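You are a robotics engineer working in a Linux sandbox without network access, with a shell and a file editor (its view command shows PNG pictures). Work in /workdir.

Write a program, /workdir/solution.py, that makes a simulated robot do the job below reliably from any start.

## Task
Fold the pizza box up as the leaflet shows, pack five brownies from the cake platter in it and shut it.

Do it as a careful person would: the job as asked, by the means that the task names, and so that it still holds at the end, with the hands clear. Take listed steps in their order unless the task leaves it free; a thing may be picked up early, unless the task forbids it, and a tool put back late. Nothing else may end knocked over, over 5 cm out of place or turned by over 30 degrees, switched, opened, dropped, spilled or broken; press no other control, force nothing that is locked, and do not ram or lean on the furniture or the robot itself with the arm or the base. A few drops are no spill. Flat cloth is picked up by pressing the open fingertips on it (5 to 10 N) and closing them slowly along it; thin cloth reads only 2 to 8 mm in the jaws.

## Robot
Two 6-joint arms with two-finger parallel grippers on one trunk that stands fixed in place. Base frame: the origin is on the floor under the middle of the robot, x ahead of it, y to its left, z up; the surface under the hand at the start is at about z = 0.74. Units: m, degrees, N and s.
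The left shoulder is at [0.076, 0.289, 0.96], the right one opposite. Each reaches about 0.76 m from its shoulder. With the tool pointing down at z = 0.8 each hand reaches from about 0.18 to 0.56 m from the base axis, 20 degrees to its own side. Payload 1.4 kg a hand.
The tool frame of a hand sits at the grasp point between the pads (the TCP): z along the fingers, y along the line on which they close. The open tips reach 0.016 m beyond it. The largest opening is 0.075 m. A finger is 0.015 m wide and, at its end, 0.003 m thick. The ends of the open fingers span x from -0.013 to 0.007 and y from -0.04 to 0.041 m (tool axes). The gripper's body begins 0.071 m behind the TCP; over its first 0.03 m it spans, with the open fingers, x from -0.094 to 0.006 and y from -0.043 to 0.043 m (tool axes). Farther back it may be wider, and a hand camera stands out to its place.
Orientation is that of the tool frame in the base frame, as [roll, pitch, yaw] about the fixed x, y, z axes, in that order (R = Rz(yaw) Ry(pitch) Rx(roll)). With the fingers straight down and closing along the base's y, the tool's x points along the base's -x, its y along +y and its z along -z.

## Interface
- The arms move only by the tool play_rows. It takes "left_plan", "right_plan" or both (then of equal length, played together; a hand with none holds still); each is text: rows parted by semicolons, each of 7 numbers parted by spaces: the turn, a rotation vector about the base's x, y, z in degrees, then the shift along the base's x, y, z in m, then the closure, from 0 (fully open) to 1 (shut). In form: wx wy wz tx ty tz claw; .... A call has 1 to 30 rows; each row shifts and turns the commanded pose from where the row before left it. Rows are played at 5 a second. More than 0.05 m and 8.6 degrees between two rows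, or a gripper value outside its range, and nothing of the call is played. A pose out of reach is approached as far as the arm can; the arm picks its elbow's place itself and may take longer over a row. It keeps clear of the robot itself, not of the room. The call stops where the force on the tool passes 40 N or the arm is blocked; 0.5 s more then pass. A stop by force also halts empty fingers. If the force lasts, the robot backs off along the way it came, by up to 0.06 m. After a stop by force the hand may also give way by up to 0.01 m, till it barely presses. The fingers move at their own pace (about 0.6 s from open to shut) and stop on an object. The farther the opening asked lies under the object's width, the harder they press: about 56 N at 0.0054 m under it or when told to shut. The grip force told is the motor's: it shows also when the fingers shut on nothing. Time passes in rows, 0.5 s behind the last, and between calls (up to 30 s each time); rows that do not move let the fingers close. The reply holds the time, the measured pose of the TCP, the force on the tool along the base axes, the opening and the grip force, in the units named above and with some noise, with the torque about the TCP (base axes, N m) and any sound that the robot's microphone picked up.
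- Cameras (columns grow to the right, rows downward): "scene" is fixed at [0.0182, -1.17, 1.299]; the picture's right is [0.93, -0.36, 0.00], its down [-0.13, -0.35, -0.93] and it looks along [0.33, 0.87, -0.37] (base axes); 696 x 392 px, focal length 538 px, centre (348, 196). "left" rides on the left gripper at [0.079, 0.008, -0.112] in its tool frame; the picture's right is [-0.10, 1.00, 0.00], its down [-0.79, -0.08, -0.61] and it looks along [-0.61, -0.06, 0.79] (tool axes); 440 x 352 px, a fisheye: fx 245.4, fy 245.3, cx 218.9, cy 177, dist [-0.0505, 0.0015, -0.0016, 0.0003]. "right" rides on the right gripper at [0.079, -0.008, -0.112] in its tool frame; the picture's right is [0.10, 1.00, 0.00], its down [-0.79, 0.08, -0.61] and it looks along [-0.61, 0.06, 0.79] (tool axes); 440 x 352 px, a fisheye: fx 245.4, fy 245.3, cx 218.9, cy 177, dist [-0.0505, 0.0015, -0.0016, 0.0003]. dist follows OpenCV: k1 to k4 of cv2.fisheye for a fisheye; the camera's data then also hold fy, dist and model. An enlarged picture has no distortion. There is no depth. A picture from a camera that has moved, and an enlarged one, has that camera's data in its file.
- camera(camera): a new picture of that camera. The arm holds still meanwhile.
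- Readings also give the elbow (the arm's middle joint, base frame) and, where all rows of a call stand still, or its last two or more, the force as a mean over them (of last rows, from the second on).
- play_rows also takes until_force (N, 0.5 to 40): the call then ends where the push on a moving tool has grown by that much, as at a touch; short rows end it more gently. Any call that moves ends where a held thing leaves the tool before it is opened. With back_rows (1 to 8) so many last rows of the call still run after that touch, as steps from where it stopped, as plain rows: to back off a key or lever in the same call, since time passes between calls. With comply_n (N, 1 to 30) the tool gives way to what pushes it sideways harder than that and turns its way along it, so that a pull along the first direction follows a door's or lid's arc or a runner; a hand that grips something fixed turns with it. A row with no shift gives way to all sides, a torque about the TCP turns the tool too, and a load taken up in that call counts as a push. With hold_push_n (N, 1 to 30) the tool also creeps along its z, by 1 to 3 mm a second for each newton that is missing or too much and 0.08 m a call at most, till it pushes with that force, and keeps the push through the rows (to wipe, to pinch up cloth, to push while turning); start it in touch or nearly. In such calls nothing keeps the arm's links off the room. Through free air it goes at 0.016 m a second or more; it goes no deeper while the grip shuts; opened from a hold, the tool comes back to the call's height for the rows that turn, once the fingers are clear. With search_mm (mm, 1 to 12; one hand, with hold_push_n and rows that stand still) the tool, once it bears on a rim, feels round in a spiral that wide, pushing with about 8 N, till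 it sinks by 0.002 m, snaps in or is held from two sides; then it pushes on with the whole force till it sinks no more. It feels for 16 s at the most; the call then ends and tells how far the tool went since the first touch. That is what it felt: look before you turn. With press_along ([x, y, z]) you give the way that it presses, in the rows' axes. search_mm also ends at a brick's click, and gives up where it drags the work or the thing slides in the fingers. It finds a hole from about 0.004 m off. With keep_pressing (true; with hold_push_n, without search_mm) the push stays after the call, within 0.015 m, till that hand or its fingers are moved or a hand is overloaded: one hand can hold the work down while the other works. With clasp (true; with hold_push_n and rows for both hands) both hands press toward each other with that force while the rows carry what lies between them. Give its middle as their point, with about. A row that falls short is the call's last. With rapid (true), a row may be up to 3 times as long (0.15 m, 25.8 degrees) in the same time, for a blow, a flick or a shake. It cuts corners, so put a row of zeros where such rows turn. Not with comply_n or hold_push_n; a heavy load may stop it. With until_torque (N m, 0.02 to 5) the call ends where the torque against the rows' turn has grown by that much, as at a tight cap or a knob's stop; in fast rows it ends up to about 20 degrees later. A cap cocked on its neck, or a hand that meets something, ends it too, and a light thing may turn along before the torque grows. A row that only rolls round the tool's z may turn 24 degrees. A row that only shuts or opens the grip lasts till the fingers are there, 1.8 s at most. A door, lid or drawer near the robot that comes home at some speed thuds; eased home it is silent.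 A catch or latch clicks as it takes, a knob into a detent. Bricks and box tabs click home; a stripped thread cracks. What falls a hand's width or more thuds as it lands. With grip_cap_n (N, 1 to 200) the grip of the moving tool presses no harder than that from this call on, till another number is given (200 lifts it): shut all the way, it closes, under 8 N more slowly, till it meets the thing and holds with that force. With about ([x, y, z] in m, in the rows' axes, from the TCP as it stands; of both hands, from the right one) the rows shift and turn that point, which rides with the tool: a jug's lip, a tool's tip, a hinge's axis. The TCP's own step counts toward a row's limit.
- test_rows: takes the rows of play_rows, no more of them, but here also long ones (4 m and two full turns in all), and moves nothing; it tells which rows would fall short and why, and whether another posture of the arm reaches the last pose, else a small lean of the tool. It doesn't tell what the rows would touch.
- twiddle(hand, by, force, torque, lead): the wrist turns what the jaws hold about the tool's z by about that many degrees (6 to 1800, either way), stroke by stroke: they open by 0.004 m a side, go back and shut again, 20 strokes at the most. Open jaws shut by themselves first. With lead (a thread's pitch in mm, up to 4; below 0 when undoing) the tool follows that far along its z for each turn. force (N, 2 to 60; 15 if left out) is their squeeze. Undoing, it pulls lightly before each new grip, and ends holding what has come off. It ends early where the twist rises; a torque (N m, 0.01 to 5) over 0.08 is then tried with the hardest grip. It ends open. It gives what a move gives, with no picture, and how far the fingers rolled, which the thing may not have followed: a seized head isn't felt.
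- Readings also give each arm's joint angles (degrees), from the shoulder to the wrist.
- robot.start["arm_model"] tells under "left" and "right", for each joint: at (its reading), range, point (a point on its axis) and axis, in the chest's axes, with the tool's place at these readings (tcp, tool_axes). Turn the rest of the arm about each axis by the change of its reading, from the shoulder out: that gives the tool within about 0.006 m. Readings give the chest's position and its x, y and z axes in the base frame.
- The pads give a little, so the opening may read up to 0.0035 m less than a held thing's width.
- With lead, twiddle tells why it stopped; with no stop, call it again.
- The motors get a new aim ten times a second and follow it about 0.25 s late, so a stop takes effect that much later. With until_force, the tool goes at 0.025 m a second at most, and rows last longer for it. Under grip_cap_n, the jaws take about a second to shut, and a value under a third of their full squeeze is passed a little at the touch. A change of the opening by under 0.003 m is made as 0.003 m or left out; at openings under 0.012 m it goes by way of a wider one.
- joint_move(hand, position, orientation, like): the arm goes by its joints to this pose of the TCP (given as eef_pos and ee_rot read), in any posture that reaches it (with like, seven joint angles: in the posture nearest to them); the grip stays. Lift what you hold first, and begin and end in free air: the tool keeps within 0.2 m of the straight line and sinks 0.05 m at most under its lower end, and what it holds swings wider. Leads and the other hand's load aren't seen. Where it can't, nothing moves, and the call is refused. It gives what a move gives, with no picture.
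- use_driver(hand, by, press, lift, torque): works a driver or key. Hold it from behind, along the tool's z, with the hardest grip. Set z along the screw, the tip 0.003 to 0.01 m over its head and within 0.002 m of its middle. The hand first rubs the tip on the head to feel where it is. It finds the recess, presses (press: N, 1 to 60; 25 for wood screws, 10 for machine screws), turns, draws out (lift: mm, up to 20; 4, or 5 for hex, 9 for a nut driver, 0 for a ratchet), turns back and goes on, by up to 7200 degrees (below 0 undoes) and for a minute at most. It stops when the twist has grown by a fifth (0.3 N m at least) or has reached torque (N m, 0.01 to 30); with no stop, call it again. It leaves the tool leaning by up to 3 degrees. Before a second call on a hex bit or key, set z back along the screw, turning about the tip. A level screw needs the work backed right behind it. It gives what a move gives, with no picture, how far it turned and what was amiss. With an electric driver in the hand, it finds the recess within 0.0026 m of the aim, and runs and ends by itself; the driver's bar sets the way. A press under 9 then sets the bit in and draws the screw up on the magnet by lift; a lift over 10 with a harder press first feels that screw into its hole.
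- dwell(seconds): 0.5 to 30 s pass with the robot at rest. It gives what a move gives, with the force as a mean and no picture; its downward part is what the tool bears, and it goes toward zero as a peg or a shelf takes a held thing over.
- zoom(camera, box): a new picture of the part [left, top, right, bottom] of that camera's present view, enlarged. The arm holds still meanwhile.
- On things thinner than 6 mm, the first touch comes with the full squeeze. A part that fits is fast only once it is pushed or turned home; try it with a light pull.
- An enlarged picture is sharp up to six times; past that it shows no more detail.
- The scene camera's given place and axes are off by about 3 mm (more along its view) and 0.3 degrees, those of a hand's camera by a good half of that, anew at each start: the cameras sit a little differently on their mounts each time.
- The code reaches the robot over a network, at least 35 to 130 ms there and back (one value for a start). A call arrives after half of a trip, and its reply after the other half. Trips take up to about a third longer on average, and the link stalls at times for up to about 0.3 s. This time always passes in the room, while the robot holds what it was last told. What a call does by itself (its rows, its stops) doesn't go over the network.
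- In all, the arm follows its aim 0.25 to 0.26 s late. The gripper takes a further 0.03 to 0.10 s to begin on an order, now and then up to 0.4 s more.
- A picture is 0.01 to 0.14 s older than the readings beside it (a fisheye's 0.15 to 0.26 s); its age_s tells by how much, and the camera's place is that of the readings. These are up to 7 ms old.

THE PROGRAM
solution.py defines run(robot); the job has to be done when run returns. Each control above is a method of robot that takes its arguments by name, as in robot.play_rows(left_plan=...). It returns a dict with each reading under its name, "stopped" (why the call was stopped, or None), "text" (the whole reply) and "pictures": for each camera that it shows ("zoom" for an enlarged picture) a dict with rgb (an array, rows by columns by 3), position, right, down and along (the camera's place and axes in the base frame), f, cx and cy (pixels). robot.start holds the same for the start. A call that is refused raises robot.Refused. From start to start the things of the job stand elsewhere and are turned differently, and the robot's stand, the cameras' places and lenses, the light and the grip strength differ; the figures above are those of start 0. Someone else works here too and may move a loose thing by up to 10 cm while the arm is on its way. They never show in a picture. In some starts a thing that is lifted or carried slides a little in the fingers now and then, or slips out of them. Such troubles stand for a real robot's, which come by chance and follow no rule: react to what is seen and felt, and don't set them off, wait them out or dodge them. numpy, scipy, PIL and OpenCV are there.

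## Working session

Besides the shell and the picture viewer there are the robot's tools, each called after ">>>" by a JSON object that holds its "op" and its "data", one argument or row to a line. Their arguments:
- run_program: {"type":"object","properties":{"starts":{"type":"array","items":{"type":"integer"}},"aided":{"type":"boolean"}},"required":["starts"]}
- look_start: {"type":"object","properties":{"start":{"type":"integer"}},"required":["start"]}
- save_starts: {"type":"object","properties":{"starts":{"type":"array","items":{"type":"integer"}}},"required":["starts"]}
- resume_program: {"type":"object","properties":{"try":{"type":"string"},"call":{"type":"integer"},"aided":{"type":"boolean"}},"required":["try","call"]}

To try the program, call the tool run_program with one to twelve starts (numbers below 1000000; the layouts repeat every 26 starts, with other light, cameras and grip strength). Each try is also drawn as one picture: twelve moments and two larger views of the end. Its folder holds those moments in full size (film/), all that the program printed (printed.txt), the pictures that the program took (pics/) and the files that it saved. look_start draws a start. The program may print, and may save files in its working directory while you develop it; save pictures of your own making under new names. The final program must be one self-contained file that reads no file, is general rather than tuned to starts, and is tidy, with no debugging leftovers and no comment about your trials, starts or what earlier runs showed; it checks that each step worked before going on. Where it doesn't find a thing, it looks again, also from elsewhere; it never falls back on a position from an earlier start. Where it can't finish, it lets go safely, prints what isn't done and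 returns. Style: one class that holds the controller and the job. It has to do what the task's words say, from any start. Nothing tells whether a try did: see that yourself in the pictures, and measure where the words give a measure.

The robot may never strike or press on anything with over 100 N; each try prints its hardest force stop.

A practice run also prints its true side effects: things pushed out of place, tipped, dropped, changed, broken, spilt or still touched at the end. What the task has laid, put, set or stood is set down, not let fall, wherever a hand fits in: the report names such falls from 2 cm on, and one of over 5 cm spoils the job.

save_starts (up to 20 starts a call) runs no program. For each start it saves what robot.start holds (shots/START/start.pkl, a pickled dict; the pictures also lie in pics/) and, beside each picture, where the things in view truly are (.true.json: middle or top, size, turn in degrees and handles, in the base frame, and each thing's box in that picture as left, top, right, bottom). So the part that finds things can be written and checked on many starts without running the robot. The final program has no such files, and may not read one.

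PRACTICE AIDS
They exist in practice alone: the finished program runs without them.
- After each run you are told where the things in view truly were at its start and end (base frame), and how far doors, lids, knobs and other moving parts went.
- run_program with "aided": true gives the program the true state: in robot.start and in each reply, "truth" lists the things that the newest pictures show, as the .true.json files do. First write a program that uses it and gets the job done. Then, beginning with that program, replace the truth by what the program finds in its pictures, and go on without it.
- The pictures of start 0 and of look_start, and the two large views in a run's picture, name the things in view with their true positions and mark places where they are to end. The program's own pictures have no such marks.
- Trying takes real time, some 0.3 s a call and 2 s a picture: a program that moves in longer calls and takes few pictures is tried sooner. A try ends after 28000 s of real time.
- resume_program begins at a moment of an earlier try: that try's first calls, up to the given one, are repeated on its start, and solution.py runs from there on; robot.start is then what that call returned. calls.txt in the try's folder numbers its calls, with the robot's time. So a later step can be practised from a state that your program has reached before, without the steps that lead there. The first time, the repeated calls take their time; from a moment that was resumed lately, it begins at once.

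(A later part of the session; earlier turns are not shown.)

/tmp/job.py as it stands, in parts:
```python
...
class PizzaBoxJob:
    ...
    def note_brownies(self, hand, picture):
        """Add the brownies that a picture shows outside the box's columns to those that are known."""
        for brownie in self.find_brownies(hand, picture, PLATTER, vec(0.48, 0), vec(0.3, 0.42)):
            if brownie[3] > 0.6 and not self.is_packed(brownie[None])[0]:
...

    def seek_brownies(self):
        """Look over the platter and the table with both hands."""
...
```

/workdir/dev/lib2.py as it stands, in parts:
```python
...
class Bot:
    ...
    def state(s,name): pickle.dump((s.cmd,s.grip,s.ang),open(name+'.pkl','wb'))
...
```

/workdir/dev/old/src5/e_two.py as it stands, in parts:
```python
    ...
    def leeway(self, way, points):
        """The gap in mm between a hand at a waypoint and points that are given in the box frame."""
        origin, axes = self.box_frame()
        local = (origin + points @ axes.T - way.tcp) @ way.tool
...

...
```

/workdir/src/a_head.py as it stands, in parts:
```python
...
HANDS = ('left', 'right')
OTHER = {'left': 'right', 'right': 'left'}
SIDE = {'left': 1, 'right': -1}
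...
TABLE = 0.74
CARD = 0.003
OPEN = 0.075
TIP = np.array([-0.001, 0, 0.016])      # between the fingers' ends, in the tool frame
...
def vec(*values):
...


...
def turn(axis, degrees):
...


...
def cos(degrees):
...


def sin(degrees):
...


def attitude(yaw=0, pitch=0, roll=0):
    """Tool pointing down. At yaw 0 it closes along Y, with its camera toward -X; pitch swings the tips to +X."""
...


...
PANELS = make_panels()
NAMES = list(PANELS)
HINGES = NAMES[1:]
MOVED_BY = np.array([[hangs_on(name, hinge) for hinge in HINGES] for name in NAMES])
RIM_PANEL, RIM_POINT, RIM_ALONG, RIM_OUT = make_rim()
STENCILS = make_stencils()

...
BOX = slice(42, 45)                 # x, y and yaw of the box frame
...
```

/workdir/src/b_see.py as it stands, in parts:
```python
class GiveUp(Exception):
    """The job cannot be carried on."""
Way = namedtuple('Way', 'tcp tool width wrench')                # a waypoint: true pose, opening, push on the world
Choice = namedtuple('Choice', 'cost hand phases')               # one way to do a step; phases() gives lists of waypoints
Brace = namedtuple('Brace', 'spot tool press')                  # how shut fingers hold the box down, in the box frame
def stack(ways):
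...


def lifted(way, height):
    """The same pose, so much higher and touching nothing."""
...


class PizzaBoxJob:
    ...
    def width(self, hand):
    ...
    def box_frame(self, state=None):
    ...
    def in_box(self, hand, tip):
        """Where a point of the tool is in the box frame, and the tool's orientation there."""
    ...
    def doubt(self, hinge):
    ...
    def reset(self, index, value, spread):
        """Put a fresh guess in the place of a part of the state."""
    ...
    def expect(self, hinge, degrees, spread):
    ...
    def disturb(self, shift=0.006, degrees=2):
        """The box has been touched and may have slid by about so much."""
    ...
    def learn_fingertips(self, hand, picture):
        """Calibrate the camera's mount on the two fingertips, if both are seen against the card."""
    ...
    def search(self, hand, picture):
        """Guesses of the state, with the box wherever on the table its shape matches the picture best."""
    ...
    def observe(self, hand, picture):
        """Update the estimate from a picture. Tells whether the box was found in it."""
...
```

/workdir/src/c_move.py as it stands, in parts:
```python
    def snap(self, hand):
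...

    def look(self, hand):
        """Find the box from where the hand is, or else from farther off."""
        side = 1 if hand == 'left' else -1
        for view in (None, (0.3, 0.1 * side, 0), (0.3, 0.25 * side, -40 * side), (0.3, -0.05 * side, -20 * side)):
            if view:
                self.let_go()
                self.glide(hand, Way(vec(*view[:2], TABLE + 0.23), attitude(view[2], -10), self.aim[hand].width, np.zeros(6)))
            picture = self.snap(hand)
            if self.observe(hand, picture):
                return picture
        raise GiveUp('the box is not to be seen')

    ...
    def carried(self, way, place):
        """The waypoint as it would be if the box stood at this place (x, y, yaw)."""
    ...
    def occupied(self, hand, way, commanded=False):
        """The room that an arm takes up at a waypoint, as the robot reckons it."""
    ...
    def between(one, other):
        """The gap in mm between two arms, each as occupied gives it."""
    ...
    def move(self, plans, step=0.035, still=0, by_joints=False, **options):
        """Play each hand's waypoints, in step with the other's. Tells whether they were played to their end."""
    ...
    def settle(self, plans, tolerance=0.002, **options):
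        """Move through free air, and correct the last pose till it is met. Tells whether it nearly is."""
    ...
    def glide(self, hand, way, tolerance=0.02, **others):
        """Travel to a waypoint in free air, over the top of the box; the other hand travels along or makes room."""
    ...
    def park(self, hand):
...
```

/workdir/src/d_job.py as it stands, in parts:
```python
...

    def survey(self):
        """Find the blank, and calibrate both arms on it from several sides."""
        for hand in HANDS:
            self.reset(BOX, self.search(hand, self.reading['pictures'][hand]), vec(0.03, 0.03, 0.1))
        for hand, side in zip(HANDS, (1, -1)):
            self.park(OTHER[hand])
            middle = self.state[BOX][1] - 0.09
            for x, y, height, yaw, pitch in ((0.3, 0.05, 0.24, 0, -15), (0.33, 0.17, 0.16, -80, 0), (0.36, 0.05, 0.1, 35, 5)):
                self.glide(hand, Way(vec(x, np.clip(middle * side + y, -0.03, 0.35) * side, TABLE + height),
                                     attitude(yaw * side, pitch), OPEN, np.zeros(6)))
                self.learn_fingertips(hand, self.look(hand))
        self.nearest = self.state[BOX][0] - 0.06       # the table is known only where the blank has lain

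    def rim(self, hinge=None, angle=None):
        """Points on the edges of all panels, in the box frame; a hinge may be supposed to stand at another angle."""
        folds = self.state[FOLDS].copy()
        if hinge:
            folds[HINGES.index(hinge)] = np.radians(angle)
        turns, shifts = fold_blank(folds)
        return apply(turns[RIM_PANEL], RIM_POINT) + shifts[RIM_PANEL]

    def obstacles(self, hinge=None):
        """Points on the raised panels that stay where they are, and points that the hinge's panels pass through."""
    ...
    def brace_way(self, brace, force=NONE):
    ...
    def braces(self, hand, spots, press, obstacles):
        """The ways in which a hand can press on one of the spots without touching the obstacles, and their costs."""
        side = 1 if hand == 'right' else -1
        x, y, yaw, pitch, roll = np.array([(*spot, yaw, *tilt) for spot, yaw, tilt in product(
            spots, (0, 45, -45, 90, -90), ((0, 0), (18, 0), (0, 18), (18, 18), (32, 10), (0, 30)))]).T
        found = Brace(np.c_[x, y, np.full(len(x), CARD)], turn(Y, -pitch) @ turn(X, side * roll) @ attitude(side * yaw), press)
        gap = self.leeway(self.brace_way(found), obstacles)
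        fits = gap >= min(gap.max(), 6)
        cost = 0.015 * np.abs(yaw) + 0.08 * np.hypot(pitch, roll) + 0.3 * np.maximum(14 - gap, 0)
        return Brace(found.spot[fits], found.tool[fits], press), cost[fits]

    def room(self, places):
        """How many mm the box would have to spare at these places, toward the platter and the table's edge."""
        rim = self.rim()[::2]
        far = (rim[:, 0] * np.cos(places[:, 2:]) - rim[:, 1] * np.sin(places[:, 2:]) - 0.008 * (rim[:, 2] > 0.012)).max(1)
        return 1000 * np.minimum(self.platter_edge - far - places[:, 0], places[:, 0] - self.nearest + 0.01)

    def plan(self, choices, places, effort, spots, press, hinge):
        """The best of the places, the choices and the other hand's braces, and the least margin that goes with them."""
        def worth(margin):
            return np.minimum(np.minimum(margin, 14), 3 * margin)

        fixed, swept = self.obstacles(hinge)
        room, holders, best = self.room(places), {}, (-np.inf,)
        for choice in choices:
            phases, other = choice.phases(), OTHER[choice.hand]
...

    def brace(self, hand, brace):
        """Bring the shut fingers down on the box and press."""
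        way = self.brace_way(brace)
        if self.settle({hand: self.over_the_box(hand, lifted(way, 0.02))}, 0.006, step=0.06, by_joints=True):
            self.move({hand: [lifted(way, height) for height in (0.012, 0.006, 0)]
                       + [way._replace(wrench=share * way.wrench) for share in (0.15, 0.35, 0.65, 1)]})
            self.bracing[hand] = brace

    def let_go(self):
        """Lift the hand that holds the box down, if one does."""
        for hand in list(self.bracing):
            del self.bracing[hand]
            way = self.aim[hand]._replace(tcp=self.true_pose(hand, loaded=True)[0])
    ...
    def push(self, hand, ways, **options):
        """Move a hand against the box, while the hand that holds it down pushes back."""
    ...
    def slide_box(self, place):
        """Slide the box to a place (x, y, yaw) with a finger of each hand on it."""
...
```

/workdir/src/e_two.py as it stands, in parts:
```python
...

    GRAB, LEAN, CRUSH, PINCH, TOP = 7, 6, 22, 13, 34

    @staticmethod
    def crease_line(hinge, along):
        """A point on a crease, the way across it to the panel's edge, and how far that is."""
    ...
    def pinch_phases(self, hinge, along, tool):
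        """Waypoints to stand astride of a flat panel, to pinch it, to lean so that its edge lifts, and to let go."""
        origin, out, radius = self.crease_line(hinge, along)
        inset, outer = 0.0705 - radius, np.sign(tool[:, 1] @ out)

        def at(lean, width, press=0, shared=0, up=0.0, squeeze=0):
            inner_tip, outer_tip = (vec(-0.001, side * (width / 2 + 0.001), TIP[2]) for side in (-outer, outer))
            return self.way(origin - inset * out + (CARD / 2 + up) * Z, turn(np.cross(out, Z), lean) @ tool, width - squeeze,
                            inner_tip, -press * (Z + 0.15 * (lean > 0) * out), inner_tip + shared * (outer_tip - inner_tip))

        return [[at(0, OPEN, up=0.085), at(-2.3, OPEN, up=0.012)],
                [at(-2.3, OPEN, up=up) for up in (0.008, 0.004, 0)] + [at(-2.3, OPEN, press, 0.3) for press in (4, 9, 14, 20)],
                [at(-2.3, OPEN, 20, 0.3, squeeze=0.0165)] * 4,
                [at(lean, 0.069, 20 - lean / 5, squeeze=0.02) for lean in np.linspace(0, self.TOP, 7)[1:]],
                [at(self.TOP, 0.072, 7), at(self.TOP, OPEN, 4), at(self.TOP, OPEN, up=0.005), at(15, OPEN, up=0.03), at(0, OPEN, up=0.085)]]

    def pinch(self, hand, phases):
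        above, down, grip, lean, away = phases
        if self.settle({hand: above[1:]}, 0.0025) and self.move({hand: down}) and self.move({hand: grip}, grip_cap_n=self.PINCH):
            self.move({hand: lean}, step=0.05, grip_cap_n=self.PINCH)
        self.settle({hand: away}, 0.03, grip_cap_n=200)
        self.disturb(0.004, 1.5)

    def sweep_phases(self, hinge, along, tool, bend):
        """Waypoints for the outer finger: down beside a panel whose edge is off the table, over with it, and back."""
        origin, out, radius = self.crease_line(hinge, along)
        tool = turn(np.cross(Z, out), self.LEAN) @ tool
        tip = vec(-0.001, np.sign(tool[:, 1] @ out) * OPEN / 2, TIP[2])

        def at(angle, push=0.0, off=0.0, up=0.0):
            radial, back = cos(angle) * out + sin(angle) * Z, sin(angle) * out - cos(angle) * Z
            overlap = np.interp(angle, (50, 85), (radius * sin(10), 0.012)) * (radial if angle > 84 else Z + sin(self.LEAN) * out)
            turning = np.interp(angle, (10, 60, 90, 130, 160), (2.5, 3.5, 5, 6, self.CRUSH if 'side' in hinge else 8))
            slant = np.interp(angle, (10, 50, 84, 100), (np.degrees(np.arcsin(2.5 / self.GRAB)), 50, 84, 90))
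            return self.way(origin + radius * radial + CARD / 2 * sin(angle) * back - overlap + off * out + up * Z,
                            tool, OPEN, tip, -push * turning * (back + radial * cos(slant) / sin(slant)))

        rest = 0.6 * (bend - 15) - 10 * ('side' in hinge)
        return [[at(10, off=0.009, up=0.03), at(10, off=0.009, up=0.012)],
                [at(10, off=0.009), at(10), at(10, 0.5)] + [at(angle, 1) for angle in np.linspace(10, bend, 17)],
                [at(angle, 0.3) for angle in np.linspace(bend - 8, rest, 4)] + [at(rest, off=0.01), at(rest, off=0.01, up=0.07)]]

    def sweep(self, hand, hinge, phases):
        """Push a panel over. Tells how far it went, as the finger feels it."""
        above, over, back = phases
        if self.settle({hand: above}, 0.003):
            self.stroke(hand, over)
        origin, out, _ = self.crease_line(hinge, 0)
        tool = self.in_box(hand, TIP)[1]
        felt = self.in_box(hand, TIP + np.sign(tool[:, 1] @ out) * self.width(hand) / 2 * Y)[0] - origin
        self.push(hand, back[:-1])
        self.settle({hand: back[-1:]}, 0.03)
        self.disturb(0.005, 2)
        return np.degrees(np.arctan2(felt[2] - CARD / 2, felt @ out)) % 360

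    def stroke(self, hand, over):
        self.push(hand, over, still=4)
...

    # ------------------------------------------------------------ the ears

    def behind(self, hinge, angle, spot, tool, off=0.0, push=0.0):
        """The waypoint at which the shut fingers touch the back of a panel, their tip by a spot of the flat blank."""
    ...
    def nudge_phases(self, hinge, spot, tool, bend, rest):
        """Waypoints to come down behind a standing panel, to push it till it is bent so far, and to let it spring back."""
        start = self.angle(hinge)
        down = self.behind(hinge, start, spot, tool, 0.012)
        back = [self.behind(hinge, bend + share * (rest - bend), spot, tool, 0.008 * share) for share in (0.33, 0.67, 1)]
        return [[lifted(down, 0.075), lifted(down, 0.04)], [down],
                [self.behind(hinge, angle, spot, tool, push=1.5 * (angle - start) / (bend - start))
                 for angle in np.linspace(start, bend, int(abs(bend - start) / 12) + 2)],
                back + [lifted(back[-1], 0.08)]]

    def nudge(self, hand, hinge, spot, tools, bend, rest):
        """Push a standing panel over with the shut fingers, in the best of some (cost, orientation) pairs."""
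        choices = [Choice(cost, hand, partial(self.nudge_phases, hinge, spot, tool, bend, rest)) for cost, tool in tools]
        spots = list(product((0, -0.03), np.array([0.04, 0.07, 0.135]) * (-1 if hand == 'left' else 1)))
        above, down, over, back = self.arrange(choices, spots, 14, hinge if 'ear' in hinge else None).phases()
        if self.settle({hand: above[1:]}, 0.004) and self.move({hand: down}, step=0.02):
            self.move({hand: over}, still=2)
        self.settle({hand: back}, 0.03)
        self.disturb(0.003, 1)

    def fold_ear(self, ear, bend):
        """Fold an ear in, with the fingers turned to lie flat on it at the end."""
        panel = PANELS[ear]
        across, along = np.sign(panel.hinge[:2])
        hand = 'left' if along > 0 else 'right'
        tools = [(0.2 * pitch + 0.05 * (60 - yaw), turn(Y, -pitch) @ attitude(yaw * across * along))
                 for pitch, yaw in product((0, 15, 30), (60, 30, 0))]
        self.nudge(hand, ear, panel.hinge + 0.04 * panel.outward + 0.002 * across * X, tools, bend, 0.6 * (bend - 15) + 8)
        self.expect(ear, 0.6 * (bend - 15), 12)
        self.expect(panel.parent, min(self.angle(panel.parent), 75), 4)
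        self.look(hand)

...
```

```bash
cd /workdir; cat > /tmp/sub.py <<'E'
def sub(f,a,b,n=1):
    f='/workdir/src/'+f; s=open(f).read(); assert s.count(a)>=1,(f,a); assert n==0 or s.count(a)==n,(f,a,s.count(a)); open(f,'w').write(s.replace(a,b))
def cut(f,a,b,new):
    "replace from the start of a up to the start of b (None = end)"
    f='/workdir/src/'+f; s=open(f).read(); i=s.index(a); k=len(s) if b is None else s.index(b,i+1); open(f,'w').write(s[:i]+new+s[k:])
E
grep -n "side = 1 if" -A3 src/b_see.py; python3 - <<'E'
exec(open('/tmp/sub.py').read())
cut('b_see.py','    def look(self, hand):',None,'''    def overhead(self, hand, x, y, height, yaw, pitch):
        """Take a hand to a view of the table; y and yaw are given as for the left hand."""
        self.glide(hand, Way(vec(x, y * SIDE[hand], TABLE + height), attitude(yaw * SIDE[hand], pitch), OPEN, np.zeros(6)))

    def look(self, hand):
        """Find the box from where the hand is, or else from farther off."""
        for view in (None, (0.28, 0.1, 0.22, 0, -6), (0.3, 0.25, 0.23, -40, -3), (0.3, 0, 0.2, -20, 0), (0.4, 0.2, 0.2, -70, 0)):
            if view:
                self.let_go()
                self.overhead(hand, *view)
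            picture = self.snap(hand)
            if self.observe(hand, picture):
                return picture
        raise GiveUp('the box is not to be seen')
''')
cut('d_job.py','    def survey(self):','    def rim(','''    def survey(self):
        """Find the blank and the platter, and calibrate both arms on the blank from several sides."""
        first = self.search('right', self.reading['pictures']['right'])
        self.reset(BOX, first, vec(0.03, 0.03, 0.1))
        for hand in HANDS:
            self.park(OTHER[hand])
            middle = SIDE[hand] * (self.state[BOX][1] - 0.09)
            for x, y, *pose in ((0.28, 0.05, 0.22, 0, -6), (0.33, 0.17, 0.16, -80, 0), (0.36, 0.05, 0.1, 35, 5)):
                self.overhead(hand, x, np.clip(middle + y, 0.03, 0.35), *pose)
                picture = self.look(hand)
                self.learn_fingertips(hand, picture)
                self.note_brownies(hand, picture)
        lain = self.state[BOX][0] if abs(self.state[BOX][0] - first[0]) < 0.04 else first[0]
        self.table_edge = lain - 0.146                     # the table is known to reach as far as the blank has lain
        if len(self.loose) < 3:
            self.seek_brownies()
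        if not self.loose:
            raise GiveUp('no brownies are to be seen')
        self.platter_edge = np.median([brownie[0] for brownie in self.loose]) - 0.036

''')
sub('d_job.py',"places[:, 0] - self.nearest + 0.01)","places[:, 0] - self.table_edge - 0.045)")
sub('d_job.py',"side = 1 if hand == 'right' else -1","side = -SIDE[hand]")
cut('d_job.py','    def plan(','    def brace(self','''    def over_table(self, way):
        """How many mm the fingers keep off the platter and, where they are down on the table, off its edge."""
        x, _, z = np.moveaxis(way.tcp + TIP[2] * way.tool[..., 2] - TABLE * Z, -1, 0)
        half = (np.asarray(way.width) / 2 + 0.005) * np.abs(way.tool[..., 0, 1])
        return 1000 * np.minimum(self.platter_edge - x - half + 0.5 * np.maximum(z - 0.03, 0), x - half - self.table_edge + (z > 0.008))

    def plan(self, choices, places, effort, spots, press, hinge):
        """The best of the places, the choices and the other hand's braces, and the least margin that goes with them."""
        def worth(margin):
            return np.minimum(np.minimum(margin, 14), 3 * margin)

        def reach(hand, ways):
            there = self.carried(ways, places[:, None])
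            return np.minimum(self.margin(hand, there), self.over_table(there))

        fixed, swept = self.obstacles(hinge)
        room, holders, best = self.room(places), {}, (-np.inf,)
        for choice in choices:
            phases, other = choice.phases(), OTHER[choice.hand]
            ways = stack(phases[0][:1] + [way for phase in phases[1:] for way in phase[::-5][::-1]])
            margin = np.minimum(np.minimum(reach(choice.hand, ways).min(1), room), self.leeway(ways, fixed).min() + 3)
            cost = effort + choice.cost
            if (worth(margin) - cost).max() <= best[0] + (2 if press else 0):
                continue
            brace = None
            if press:
                if other not in holders:
                    options, costs = self.braces(other, spots, press, np.r_[fixed, swept])
                    holders[other] = options, costs, reach(other, self.brace_way(options))
                options, costs, holds = holders[other]
                likely = places[np.argmax(worth(np.minimum(margin, holds.max(1))) - cost)]
                worker = self.occupied(choice.hand, self.carried(Way(*(part[:, None] for part in ways)), likely), True)
                holder = self.carried(self.brace_way(options), likely)
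                gap = np.min([*self.between(worker, self.occupied(other, holder)),
                              *self.between(worker, self.occupied(other, holder, True)),
                              *self.between([part[[0, -1]] for part in worker], self.occupied(other, lifted(holder, 0.09)))], 0)
                if other in self.bracing:
                    held = self.bracing[other]
                    costs = costs + 3 * np.any((options.spot != held.spot) | np.any(options.tool != held.tool, -1), -1)
                margin, cost = np.minimum(np.minimum(margin[:, None], holds), gap + 3), cost[:, None] + costs + 12 * self.swivel(ways, options) ** 2
            index = np.unravel_index(np.argmax(worth(margin) - cost), margin.shape)
            if press:
                brace = Brace(options.spot[index[1]], options.tool[index[1]], press)
            best = max(best, (worth(margin[index]) - cost[index], margin[index], index[0], choice, brace), key=lambda entry: entry[0])
        return best

    def swivel(self, ways, braces):
        """The most that a hand's pushes turn the box about each brace, as a share of what its friction withstands."""
        origin, axes = self.box_frame()
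        torque = np.cross(ways.tcp[:, None] - origin - braces.spot @ axes.T, ways.wrench[:, None, :3])[..., 2]
        lever = np.maximum(0.14 ** 2 - (braces.spot ** 2).sum(1), 0.006) / 0.12
        return np.abs(torque).max(0) / (0.55 * (braces.press + np.maximum(-ways.wrench[:, 2], 0).max() / 2) * lever)

    def arrange(self, choices, spots=(), press=0, hinge=None):
        """Pick one of the choices, slide the box to where that is in reach, and bring the hands to their posts."""
        for attempt in range(6):
            here = self.state[BOX].copy()
            places = np.array([here, *product(np.arange(self.platter_edge - 0.11, self.table_edge + 0.055, -0.012),
                                              (0, 0.05, 0.1, 0.15), np.radians([0, -7, 7]))])[:None if attempt < 4 else 1]
            away = np.abs(places - here)
            effort = (away @ [30, 10, 0] + np.abs(places - [0, 0.08, 0]) @ [0, 10, 12] + 5 + 4 * attempt) * np.any(away, 1)
            score, margin, index, choice, brace = self.plan(choices, places[:1], effort[:1], spots, press, hinge)
            if score < 8 - 4 * attempt:
                score, margin, index, choice, brace = self.plan(choices, places, effort, spots, press, hinge)
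            if index:
                self.slide_box(places[index])
                continue
            if margin < -8:
                break
            other = OTHER[choice.hand]
            if not (brace and other in self.bracing and all(map(np.array_equal, brace, self.bracing[other]))):
                self.let_go()
            self.glide(choice.hand, choice.phases()[0][0])
            self.look(choice.hand)
            if np.linalg.norm((self.state[BOX] - here) * [1, 1, 0.2]) > 0.025:
                self.let_go()
            elif not brace or self.bracing or self.brace(other, brace):
                return choice
        raise GiveUp('the box cannot be brought to where it can be worked on')

''')
sub('d_job.py','''        """Bring the shut fingers down on the box and press."""''','''        """Bring the shut fingers down on the box and press. Tells whether they got there."""''')
sub('d_job.py','''            self.bracing[hand] = brace

    def let_go''','''            self.bracing[hand] = brace
            self.disturb(0.002, 0.5)
            self.observe(OTHER[hand], self.snap(OTHER[hand]))
        return hand in self.bracing

    def let_go''')

# ---- sides and ears
cut('e_two.py','    GRAB, LEAN, CRUSH','    @staticmethod','')
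sub('e_two.py','for lean in np.linspace(0, self.TOP, 7)[1:]]','for lean in np.linspace(0, 34, 7)[1:]]')
sub('e_two.py','[at(self.TOP, 0.072, 7), at(self.TOP, OPEN, 4), at(self.TOP, OPEN, up=0.005),','[at(34, 0.072, 7), at(34, OPEN, 4), at(34, OPEN, up=0.005),')
cut('e_two.py','    def pinch(self','    # ------------------------------------------------------------ the ears','''    def pinch(self, hand, phases):
        """Lift the edge of a flat panel. Tells whether the jaws held it to the end."""
        above, down, grip, lean, away = phases
        held = (self.settle({hand: above[1:]}, 0.0025) and self.move({hand: down}) and self.move({hand: grip}, grip_cap_n=13)
                and self.move({hand: lean}, step=0.05, grip_cap_n=13) and self.reading[hand + '_gripper_force'] > 2)
        self.settle({hand: away}, 0.03, grip_cap_n=200)
        self.disturb(0.004, 1.5)
        return held

    def sweep_phases(self, side, along, tool, lean):
        """Waypoints for the outer finger: down beside a side whose edge is off the table, over with it, and back."""
        origin, out, radius = self.crease_line(side, along)
        tool, first = turn(np.cross(Z, out), lean) @ tool, np.clip(self.angle(side), 10, 18)
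        tip = vec(-0.001, np.sign(tool[:, 1] @ out) * OPEN / 2, TIP[2])

        def at(angle, push=0.0, off=0.0, up=0.0):
            radial, back = cos(angle) * out + sin(angle) * Z, sin(angle) * out - cos(angle) * Z
            overlap = np.interp(angle, (50, 85), (radius * sin(first), 0.014)) * (radial if angle > 84 else Z + sin(lean) * out)
            turning, slant = np.interp(angle, (10, 60, 90, 130, 160), (2.5, 3.5, 5, 6, 22)), np.interp(angle, (10, 80), (21, 80))
            return self.way(origin + radius * radial + CARD / 2 * sin(angle) * back - overlap + off * out + up * Z,
                            tool, OPEN, tip, -push * turning * (back + radial * cos(slant) / sin(slant)))

        return [[at(first, off=0.008, up=0.03), at(first, off=0.008, up=0.015)],
                [at(first, off=0.008), at(first), at(first, 0.5)] + [at(angle, 1) for angle in np.linspace(first, 168, 17)],
                [at(angle, 0.3) for angle in np.linspace(160, 82, 4)] + [at(82, off=0.01), at(82, off=0.01, up=0.07)]]

    def sweep(self, hand, phases):
        """Push a side over, down to the floor, and let it spring back."""
        above, over, back = phases
        if self.settle({hand: above}, 0.003):
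            self.push(hand, over, still=4)
            self.push(hand, back[:-1])
        self.settle({hand: back[-1:]}, 0.03)
        self.disturb(0.007, 3)

    def side_phases(self, side, along, tool, lean):
        return self.pinch_phases(side, along, tool) + self.sweep_phases(side, along, tool, lean)

    def fold_side(self, side):
        """Fold a side over, far enough for it to spring back to nearly upright."""
        across = np.sign(PANELS[side].hinge[0])
        choices = [Choice(10 * abs(along) + 0.4 * (6 - lean), hand, partial(self.side_phases, side, along, attitude(yaw), lean))
                   for lean, along, hand, yaw in product((6, -2), (0, 0.04, -0.04, 0.075, -0.075), HANDS, (90, -90))]
        spots = list(product(across * vec(0.02, -0.02, -0.06), (-0.085, -0.05, 0, 0.05, 0.085)))
        for _ in range(5):
            choice = self.arrange(choices, spots, 22, side)
            for _ in range(3):
                if self.angle(side) > 18:
                    break
                held = self.pinch(choice.hand, choice.phases()[:5])
                self.expect(side, 20 if held else 8, 12)
                self.look(choice.hand)
            self.sweep(choice.hand, choice.phases()[5:])
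            self.expect(side, 60, 22)
            for ear in EARS:
                if PANELS[ear].parent == side:
                    self.expect(ear, -10, 10)
            self.look(choice.hand)
            if self.angle(side) > 68:
                return
        raise GiveUp('the %s does not stay up' % side)

    def fold_sides(self):
        for side in SIDES:
            self.fold_side(side)

''')
sub('e_two.py',"        start = self.angle(hinge)\n        down = self.behind(hinge, start, spot, tool, 0.012)","        start = self.angle(hinge)\n        down = self.behind(hinge, start - min(2 * self.doubt(hinge), 20), spot, tool, 0.012)")
cut('e_two.py','    def fold_ear(',None,'''    def fold_ear(self, ear):
        """Fold an ear in, with the fingers turned to lie flat on it at the end."""
        panel = PANELS[ear]
        across, along = np.sign(panel.hinge[:2])
        hand = 'left' if along > 0 else 'right'
        tools = [(0.2 * pitch + 0.05 * (60 - yaw), turn(Y, -pitch) @ attitude(yaw * across * along))
                 for pitch, yaw in product((0, 15, 30), (60, 30, 0))]
        self.nudge(hand, ear, panel.hinge + 0.04 * panel.outward + 0.002 * across * X, tools, 155, 92)
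        self.expect(ear, 80, 4.5)
        self.expect(panel.parent, min(self.angle(panel.parent), 75), 4)

    def inspect(self, guesses):
        """Look at the whole box from above, and measure the hinges that have a guess (angle, spread) anew."""
        self.let_go()
        self.glide('left', self.way(vec(0, 0.13, 0.15), attitude(-80), OPEN))
        for hinge, guess in guesses.items():
            self.expect(hinge, *guess)
        self.look('left')
        for hinge in guesses:
            if self.doubt(hinge) > 5:
                self.expect(hinge, self.angle(hinge), 4.5)

    def fold_ears(self):
        for _ in range(3):
            for ear in EARS:
                if self.angle(ear) < 45:
                    self.fold_ear(ear)
            self.inspect(dict.fromkeys(EARS, (78, 30)))
            if min(map(self.angle, EARS)) > 45:
                return
        raise GiveUp('an ear does not stay folded in')

    def straighten(self, side):
        """Push a side upright, from where it springs back less far than it stood."""
        tools = [(0.1 * pitch + 0.02 * abs(yaw), turn(Y, -pitch) @ attitude(yaw)) for pitch, yaw in product((0, 15, 30), (0, 45, -45, 90))]
        self.nudge('left', side, vec(np.sign(PANELS[side].hinge[0]) * 0.135, 0.07, 0), tools, 98, 80)
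        self.expect(side, 79, 4)
''')
sub('e_two.py',"np.array([0.04, 0.07, 0.135]) * (-1 if hand == 'left' else 1)","-SIDE[hand] * vec(0.04, 0.07, 0.135)")
sub('a_head.py',"HINGES = NAMES[1:]\n","HINGES = NAMES[1:]\nSIDES = ('far side', 'near side')\nEARS = ('far back ear', 'near back ear', 'far front ear', 'near front ear')\n")
E
cat > src/f_wall.py <<'E'

    # ------------------------------------------------------------ the front wall

    def wall_way(self, finger, y, z, lean, width, push=0, lift=0, squeeze=0, x=-16):
        """The tip of the outer (1) or inner (-1) finger is at y, z across the front wall. Lengths are in mm."""
        return self.way(vec(x, y, z) / 1000, turn(X, -lean) @ attitude(), (width - squeeze) / 1000,
                        TIP + finger * width / 2000 * Y, vec(0, -push, lift))

    def lift_inner_wall(self):
        """Pinch the inner wall till its edge stays off the table, so that a finger can get under it."""
        choice = self.arrange([Choice(0, 'left', partial(self.pinch_phases, 'inner wall', -0.022, attitude()))])
        for count in range(4):
            held = self.pinch('left', choice.phases())
            self.expect('wall top', 10, 4)
            self.look('left')
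            if held and count:
                return

    def hook_phases(self):
        """Waypoints to get under the inner wall, to draw it over till the wall's top is creased, and to let go."""
        at = partial(self.wall_way, -1, x=-8)
        return [[at(222, 60, 40, 0), at(220, 10, 40, 0)],
                [at(218, 3, 40, 0), at(218, 3, 40, 0, 0, -2), at(217, 3, 40, 0, 0, -2), at(214, 3, 40, 0, 1, -1), at(201, 5, 40, 0, 2.5),
                 at(197, 30, 20, 0, 2.5), at(186, 54, -5, 0, 2, -0.5), at(161, 75, -20, 0, 1.6, -1), at(132, 82, -24, 0, 1.3, -1)],
                [at(112, 78, -24, 0, 1.2, -1.3), at(101, 74, -15, 0, 1.2, -1.8), at(94, 68, 5, 30, 1.1, -2.2), at(93, 66, 10, 34, 1.1, -2.2)],
                [at(104, 82, 10, 30), at(135, 105, 10, 30), at(160, 125, 10, 30)]]

    def roll_phases(self):
        """Waypoints to raise the front wall, to bring the inner wall down over the ears, to squeeze it home and to let go."""
        outer, inner = partial(self.wall_way, 1), partial(self.wall_way, -1)
        return [[outer(215, 85, 48, 75), outer(190, 30, 48, 75), outer(168, 12, 48, 75)],
                [outer(141, 14, 48, 75, 0.5, 0.5), outer(134, 27, 48, 75, 1.5, 1.8), outer(121, 37, 52, 75, 3, 1.5),
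                 outer(110, 43, 58, 75, 3.5, 0.5)],
                [outer(110, 43, 58, 53, 3.3), inner(74, 80, 48, 54, 2.5, -1), inner(65, 60, 27, 56, 0, -5)],
                [inner(63, 50, 20, 52, -0.5, -10), inner(63, 48, 20, 52, -0.5, -16), inner(63, 46, 20, 52, -0.5, -22)],
                [inner(66, 38, 12, 42, -1.5, -5), inner(78, 24, 3, 28, 0, -3), inner(88, 20, 0, 16, 0, -2)],
                [inner(93, 19, 0, 10, 0, -2, 10)],
                [inner(85, 18, 0, 27), inner(85, 100, 0, 27)]]

    def lock_phases(self, across=-0.016):
        """Waypoints to come over the top of the rolled wall, to press it down, and to come away."""
        def at(z, press=0):
            return self.way(vec(across, 0.096, z), attitude(-90), 0, force=-press * Z)

        return [[at(0.1), at(0.07)], [at(0.06), at(0.055, 3), at(0.054, 10), at(0.054, 18), at(0.054, 27)], [at(0.056, 5), at(0.07), at(0.12)]]

    def face_wall(self, phases):
        """Have the right hand hold the box's floor down, and the left one stand ready at the front wall."""
        spots = list(product((0, -0.03), (-0.05, -0.07, -0.085)))
        return self.arrange([Choice(0, 'left', phases)], spots, 18, 'front wall').phases()

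    def hook(self):
        above, rise, over, away = self.face_wall(lambda: self.hook_phases() + self.roll_phases())[:4]
        if self.settle({'left': above}, 0.002) and self.move({'left': rise}, step=0.012):
            self.move({'left': over}, step=0.012, still=2)
        self.settle({'left': away}, 0.03, step=0.02)
        self.disturb(0.003, 1)
        for hinge, guess in (('front wall', (22, 14)), ('wall top', (45, 18)), ('inner wall', (2, 3))):
            self.expect(hinge, *guess)
        self.look('left')

    def roll(self):
        """Roll the wall over the ears. Tells whether its two layers have come together."""
        above, rise, over, press, down, home, away = self.face_wall(self.roll_phases)
        if self.settle({'left': above}, 0.003) and self.move({'left': rise + over}, step=0.008, still=1):
            for way in press + press[-1:] * 3:
                if self.in_box('left', TIP - self.width('left') / 2 * Y)[0][2] > 0.042:
                    self.move({'left': [way]}, step=0.008, still=6)
            for way in down:
                self.move({'left': [way]}, step=0.008, still=3)
            for _ in range(3):
                self.move({'left': home}, still=12, grip_cap_n=200)
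                if self.holds_wall():
                    break
        rolled = self.holds_wall()
        self.settle({'left': away}, 0.03)
        self.disturb(0.003, 1)
        for hinge, angle in (('front wall', 90), ('wall top', 72), ('inner wall', 107)):
            self.expect(hinge, *((angle, 3) if rolled else (48, 14)))
        return rolled

    def holds_wall(self):
        return 0.0065 < self.width('left') < 0.0102

    def lock(self):
        """Press the wall's top down till both tabs have clicked into their slots."""
        self.let_go()
        for across in (-0.016, 0.05, -0.05):
            above, down, away = self.arrange([Choice(0, 'left', partial(self.lock_phases, across))]).phases()
            if self.settle({'left': above[1:]}, 0.002):
                self.move({'left': down[:3]}, step=0.008, still=6)
                self.move({'left': down[3:]}, step=0.012, still=10)
            self.settle({'left': away}, 0.03)
            for hinge in ('wall top', 'inner wall'):
                self.expect(hinge, 90, 3)
            if self.clicks >= 2:
                return True
        return False

    def fold_front_wall(self):
        for side in SIDES:
            self.straighten(side)
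        self.clicks = 0
        for attempt in range(6):
            if attempt and self.angle('wall top') < 30:
                self.lift_inner_wall()
            if self.angle('wall top') < 30:
                self.hook()
            if self.angle('wall top') >= 30 and self.roll():
                for hinge in SIDES + EARS[2:]:
                    self.expect(hinge, 89, 2)
                if self.lock():
                    return
        raise GiveUp('the front wall does not lock')
E
grep -n "def raise_lid" -A22 dev/old/g_lid_050.py | cut -c1-180
```

```text
97:    def raise_lid(self):
98-        tip, hold = self.wall_grip_phases()[3:5]
99-        near, around, pinch, lower, rise, back, away = self.raise_phases()
100-        self.glide('right', near[0], 0.03)
101-        self.move({'left': tip}, step=0.02)
102-        self.settle({'right': near[1:] + around}, 0.005)
103-        self.move({'right': pinch}, still=2)
104-        self.move({'left': tip[::-1] + hold, 'right': lower}, step=0.015)
105-        self.move({'right': rise}, step=0.02, still=2)
106-        self.move({'right': back}, step=0.025)
107-        self.settle({'right': away}, 0.03)
108-        self.disturb(0.006, 2)
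109-        self.expect('back wall', 44, 6)
110-        self.expect('lid', 3, 5)
111-        self.expect('flap', 0, 3)
112-
113-    def peer(self, way):
114-        self.settle({'right': self.over_the_box('right', way) if self.angle('back wall') < 10 else [way]}, 0.01, step=0.05, by_joints=True)
115-        self.observe('right', self.snap('right'))
116-
117-    def twist(self, hinge, raised):
118-        self.peer(self.twist_phases(hinge, raised, 112)[0][0])
119-        near, around, grip, twist, back, away = self.twist_phases(hinge, raised, 112)Traceback (most recent call last):
  File "<stdin>", line 2, in <module>
  File "<string>", line 5, in cut
ValueError: substring not found
```

```bash
cd /workdir; grep -n "def " src/b_see.py src/c_move.py src/d_job.py | awk -F'def ' '{print $1 substr($2,1,index($2,"(")-1)}' | tr -s ' ' | tr '\n' ' '
```

```text
src/b_see.py:12:stack src/b_see.py:16:lifted src/b_see.py:24: __init__ src/b_see.py:39: width src/b_see.py:42: read_pose src/b_see.py:46: true_pose src/b_see.py:56: box_frame src/b_see.py:62: in_box src/b_see.py:68: angle src/b_see.py:71: doubt src/b_see.py:75: reset src/b_see.py:82: expect src/b_see.py:85: disturb src/b_see.py:90: mount src/b_see.py:97: eye src/b_see.py:103: eye_in_box src/b_see.py:108: slopes src/b_see.py:118: solve src/b_see.py:125: learn_fingertips src/b_see.py:129: pixels src/b_see.py:141: fit src/b_see.py:160: pose src/b_see.py:178: from_above src/b_see.py:186: search src/b_see.py:203: scan src/b_see.py:218: observe src/b_see.py:241: find_brownies src/c_move.py:2: snap src/c_move.py:5: look src/c_move.py:19: way src/c_move.py:26: carried src/c_move.py:32: motor_angles src/c_move.py:42: margin src/c_move.py:55: occupied src/c_move.py:64: between src/c_move.py:73: leeway src/c_move.py:85: rebase src/c_move.py:95: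 row_count src/c_move.py:101: row src/c_move.py:116: move src/c_move.py:145: recover src/c_move.py:158: settle src/c_move.py:171: give_way src/c_move.py:175: glide src/c_move.py:185: over_the_box src/c_move.py:189: park src/d_job.py:4: survey src/d_job.py:17: rim src/d_job.py:25: obstacles src/d_job.py:32: brace_way src/d_job.py:35: braces src/d_job.py:46: room src/d_job.py:52: plan src/d_job.py:54: worth src/d_job.py:94: arrange src/d_job.py:120: brace src/d_job.py:128: let_go src/d_job.py:136: push src/d_job.py:144: slide_box src/d_job.py:154: touch src/d_job.py:157: touching 
```

```bash
ls -t /tmp/bash_jobs.*/ | head -3; d=$(ls -td /tmp/bash_jobs.*/*/ | sed -n 3p); ls -la $d; grep -l "def swivel" -r /tmp/bash_jobs.*/ 2>/dev/null | head
```

```text
29148ebbe399
total 140
drwxr-xr-x  8 agent agent  4096 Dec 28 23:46 .
drwxr-xr-x 22 root  root   4096 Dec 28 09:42 ..
drwxr-xr-x  3 agent agent  4096 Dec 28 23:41 dev
drwxr-xr-x  2 agent agent  4096 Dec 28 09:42 pics
drwxr-xr-x 83 agent agent  4096 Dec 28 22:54 runs
drwxr-xr-x 28 agent agent  4096 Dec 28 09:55 shots
-rw-r--r--  1 agent agent 96688 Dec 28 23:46 solution.py
drwxr-xr-x  2 agent agent  4096 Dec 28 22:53 src
drwxr-xr-x  3 agent agent  4096 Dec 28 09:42 start0
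```

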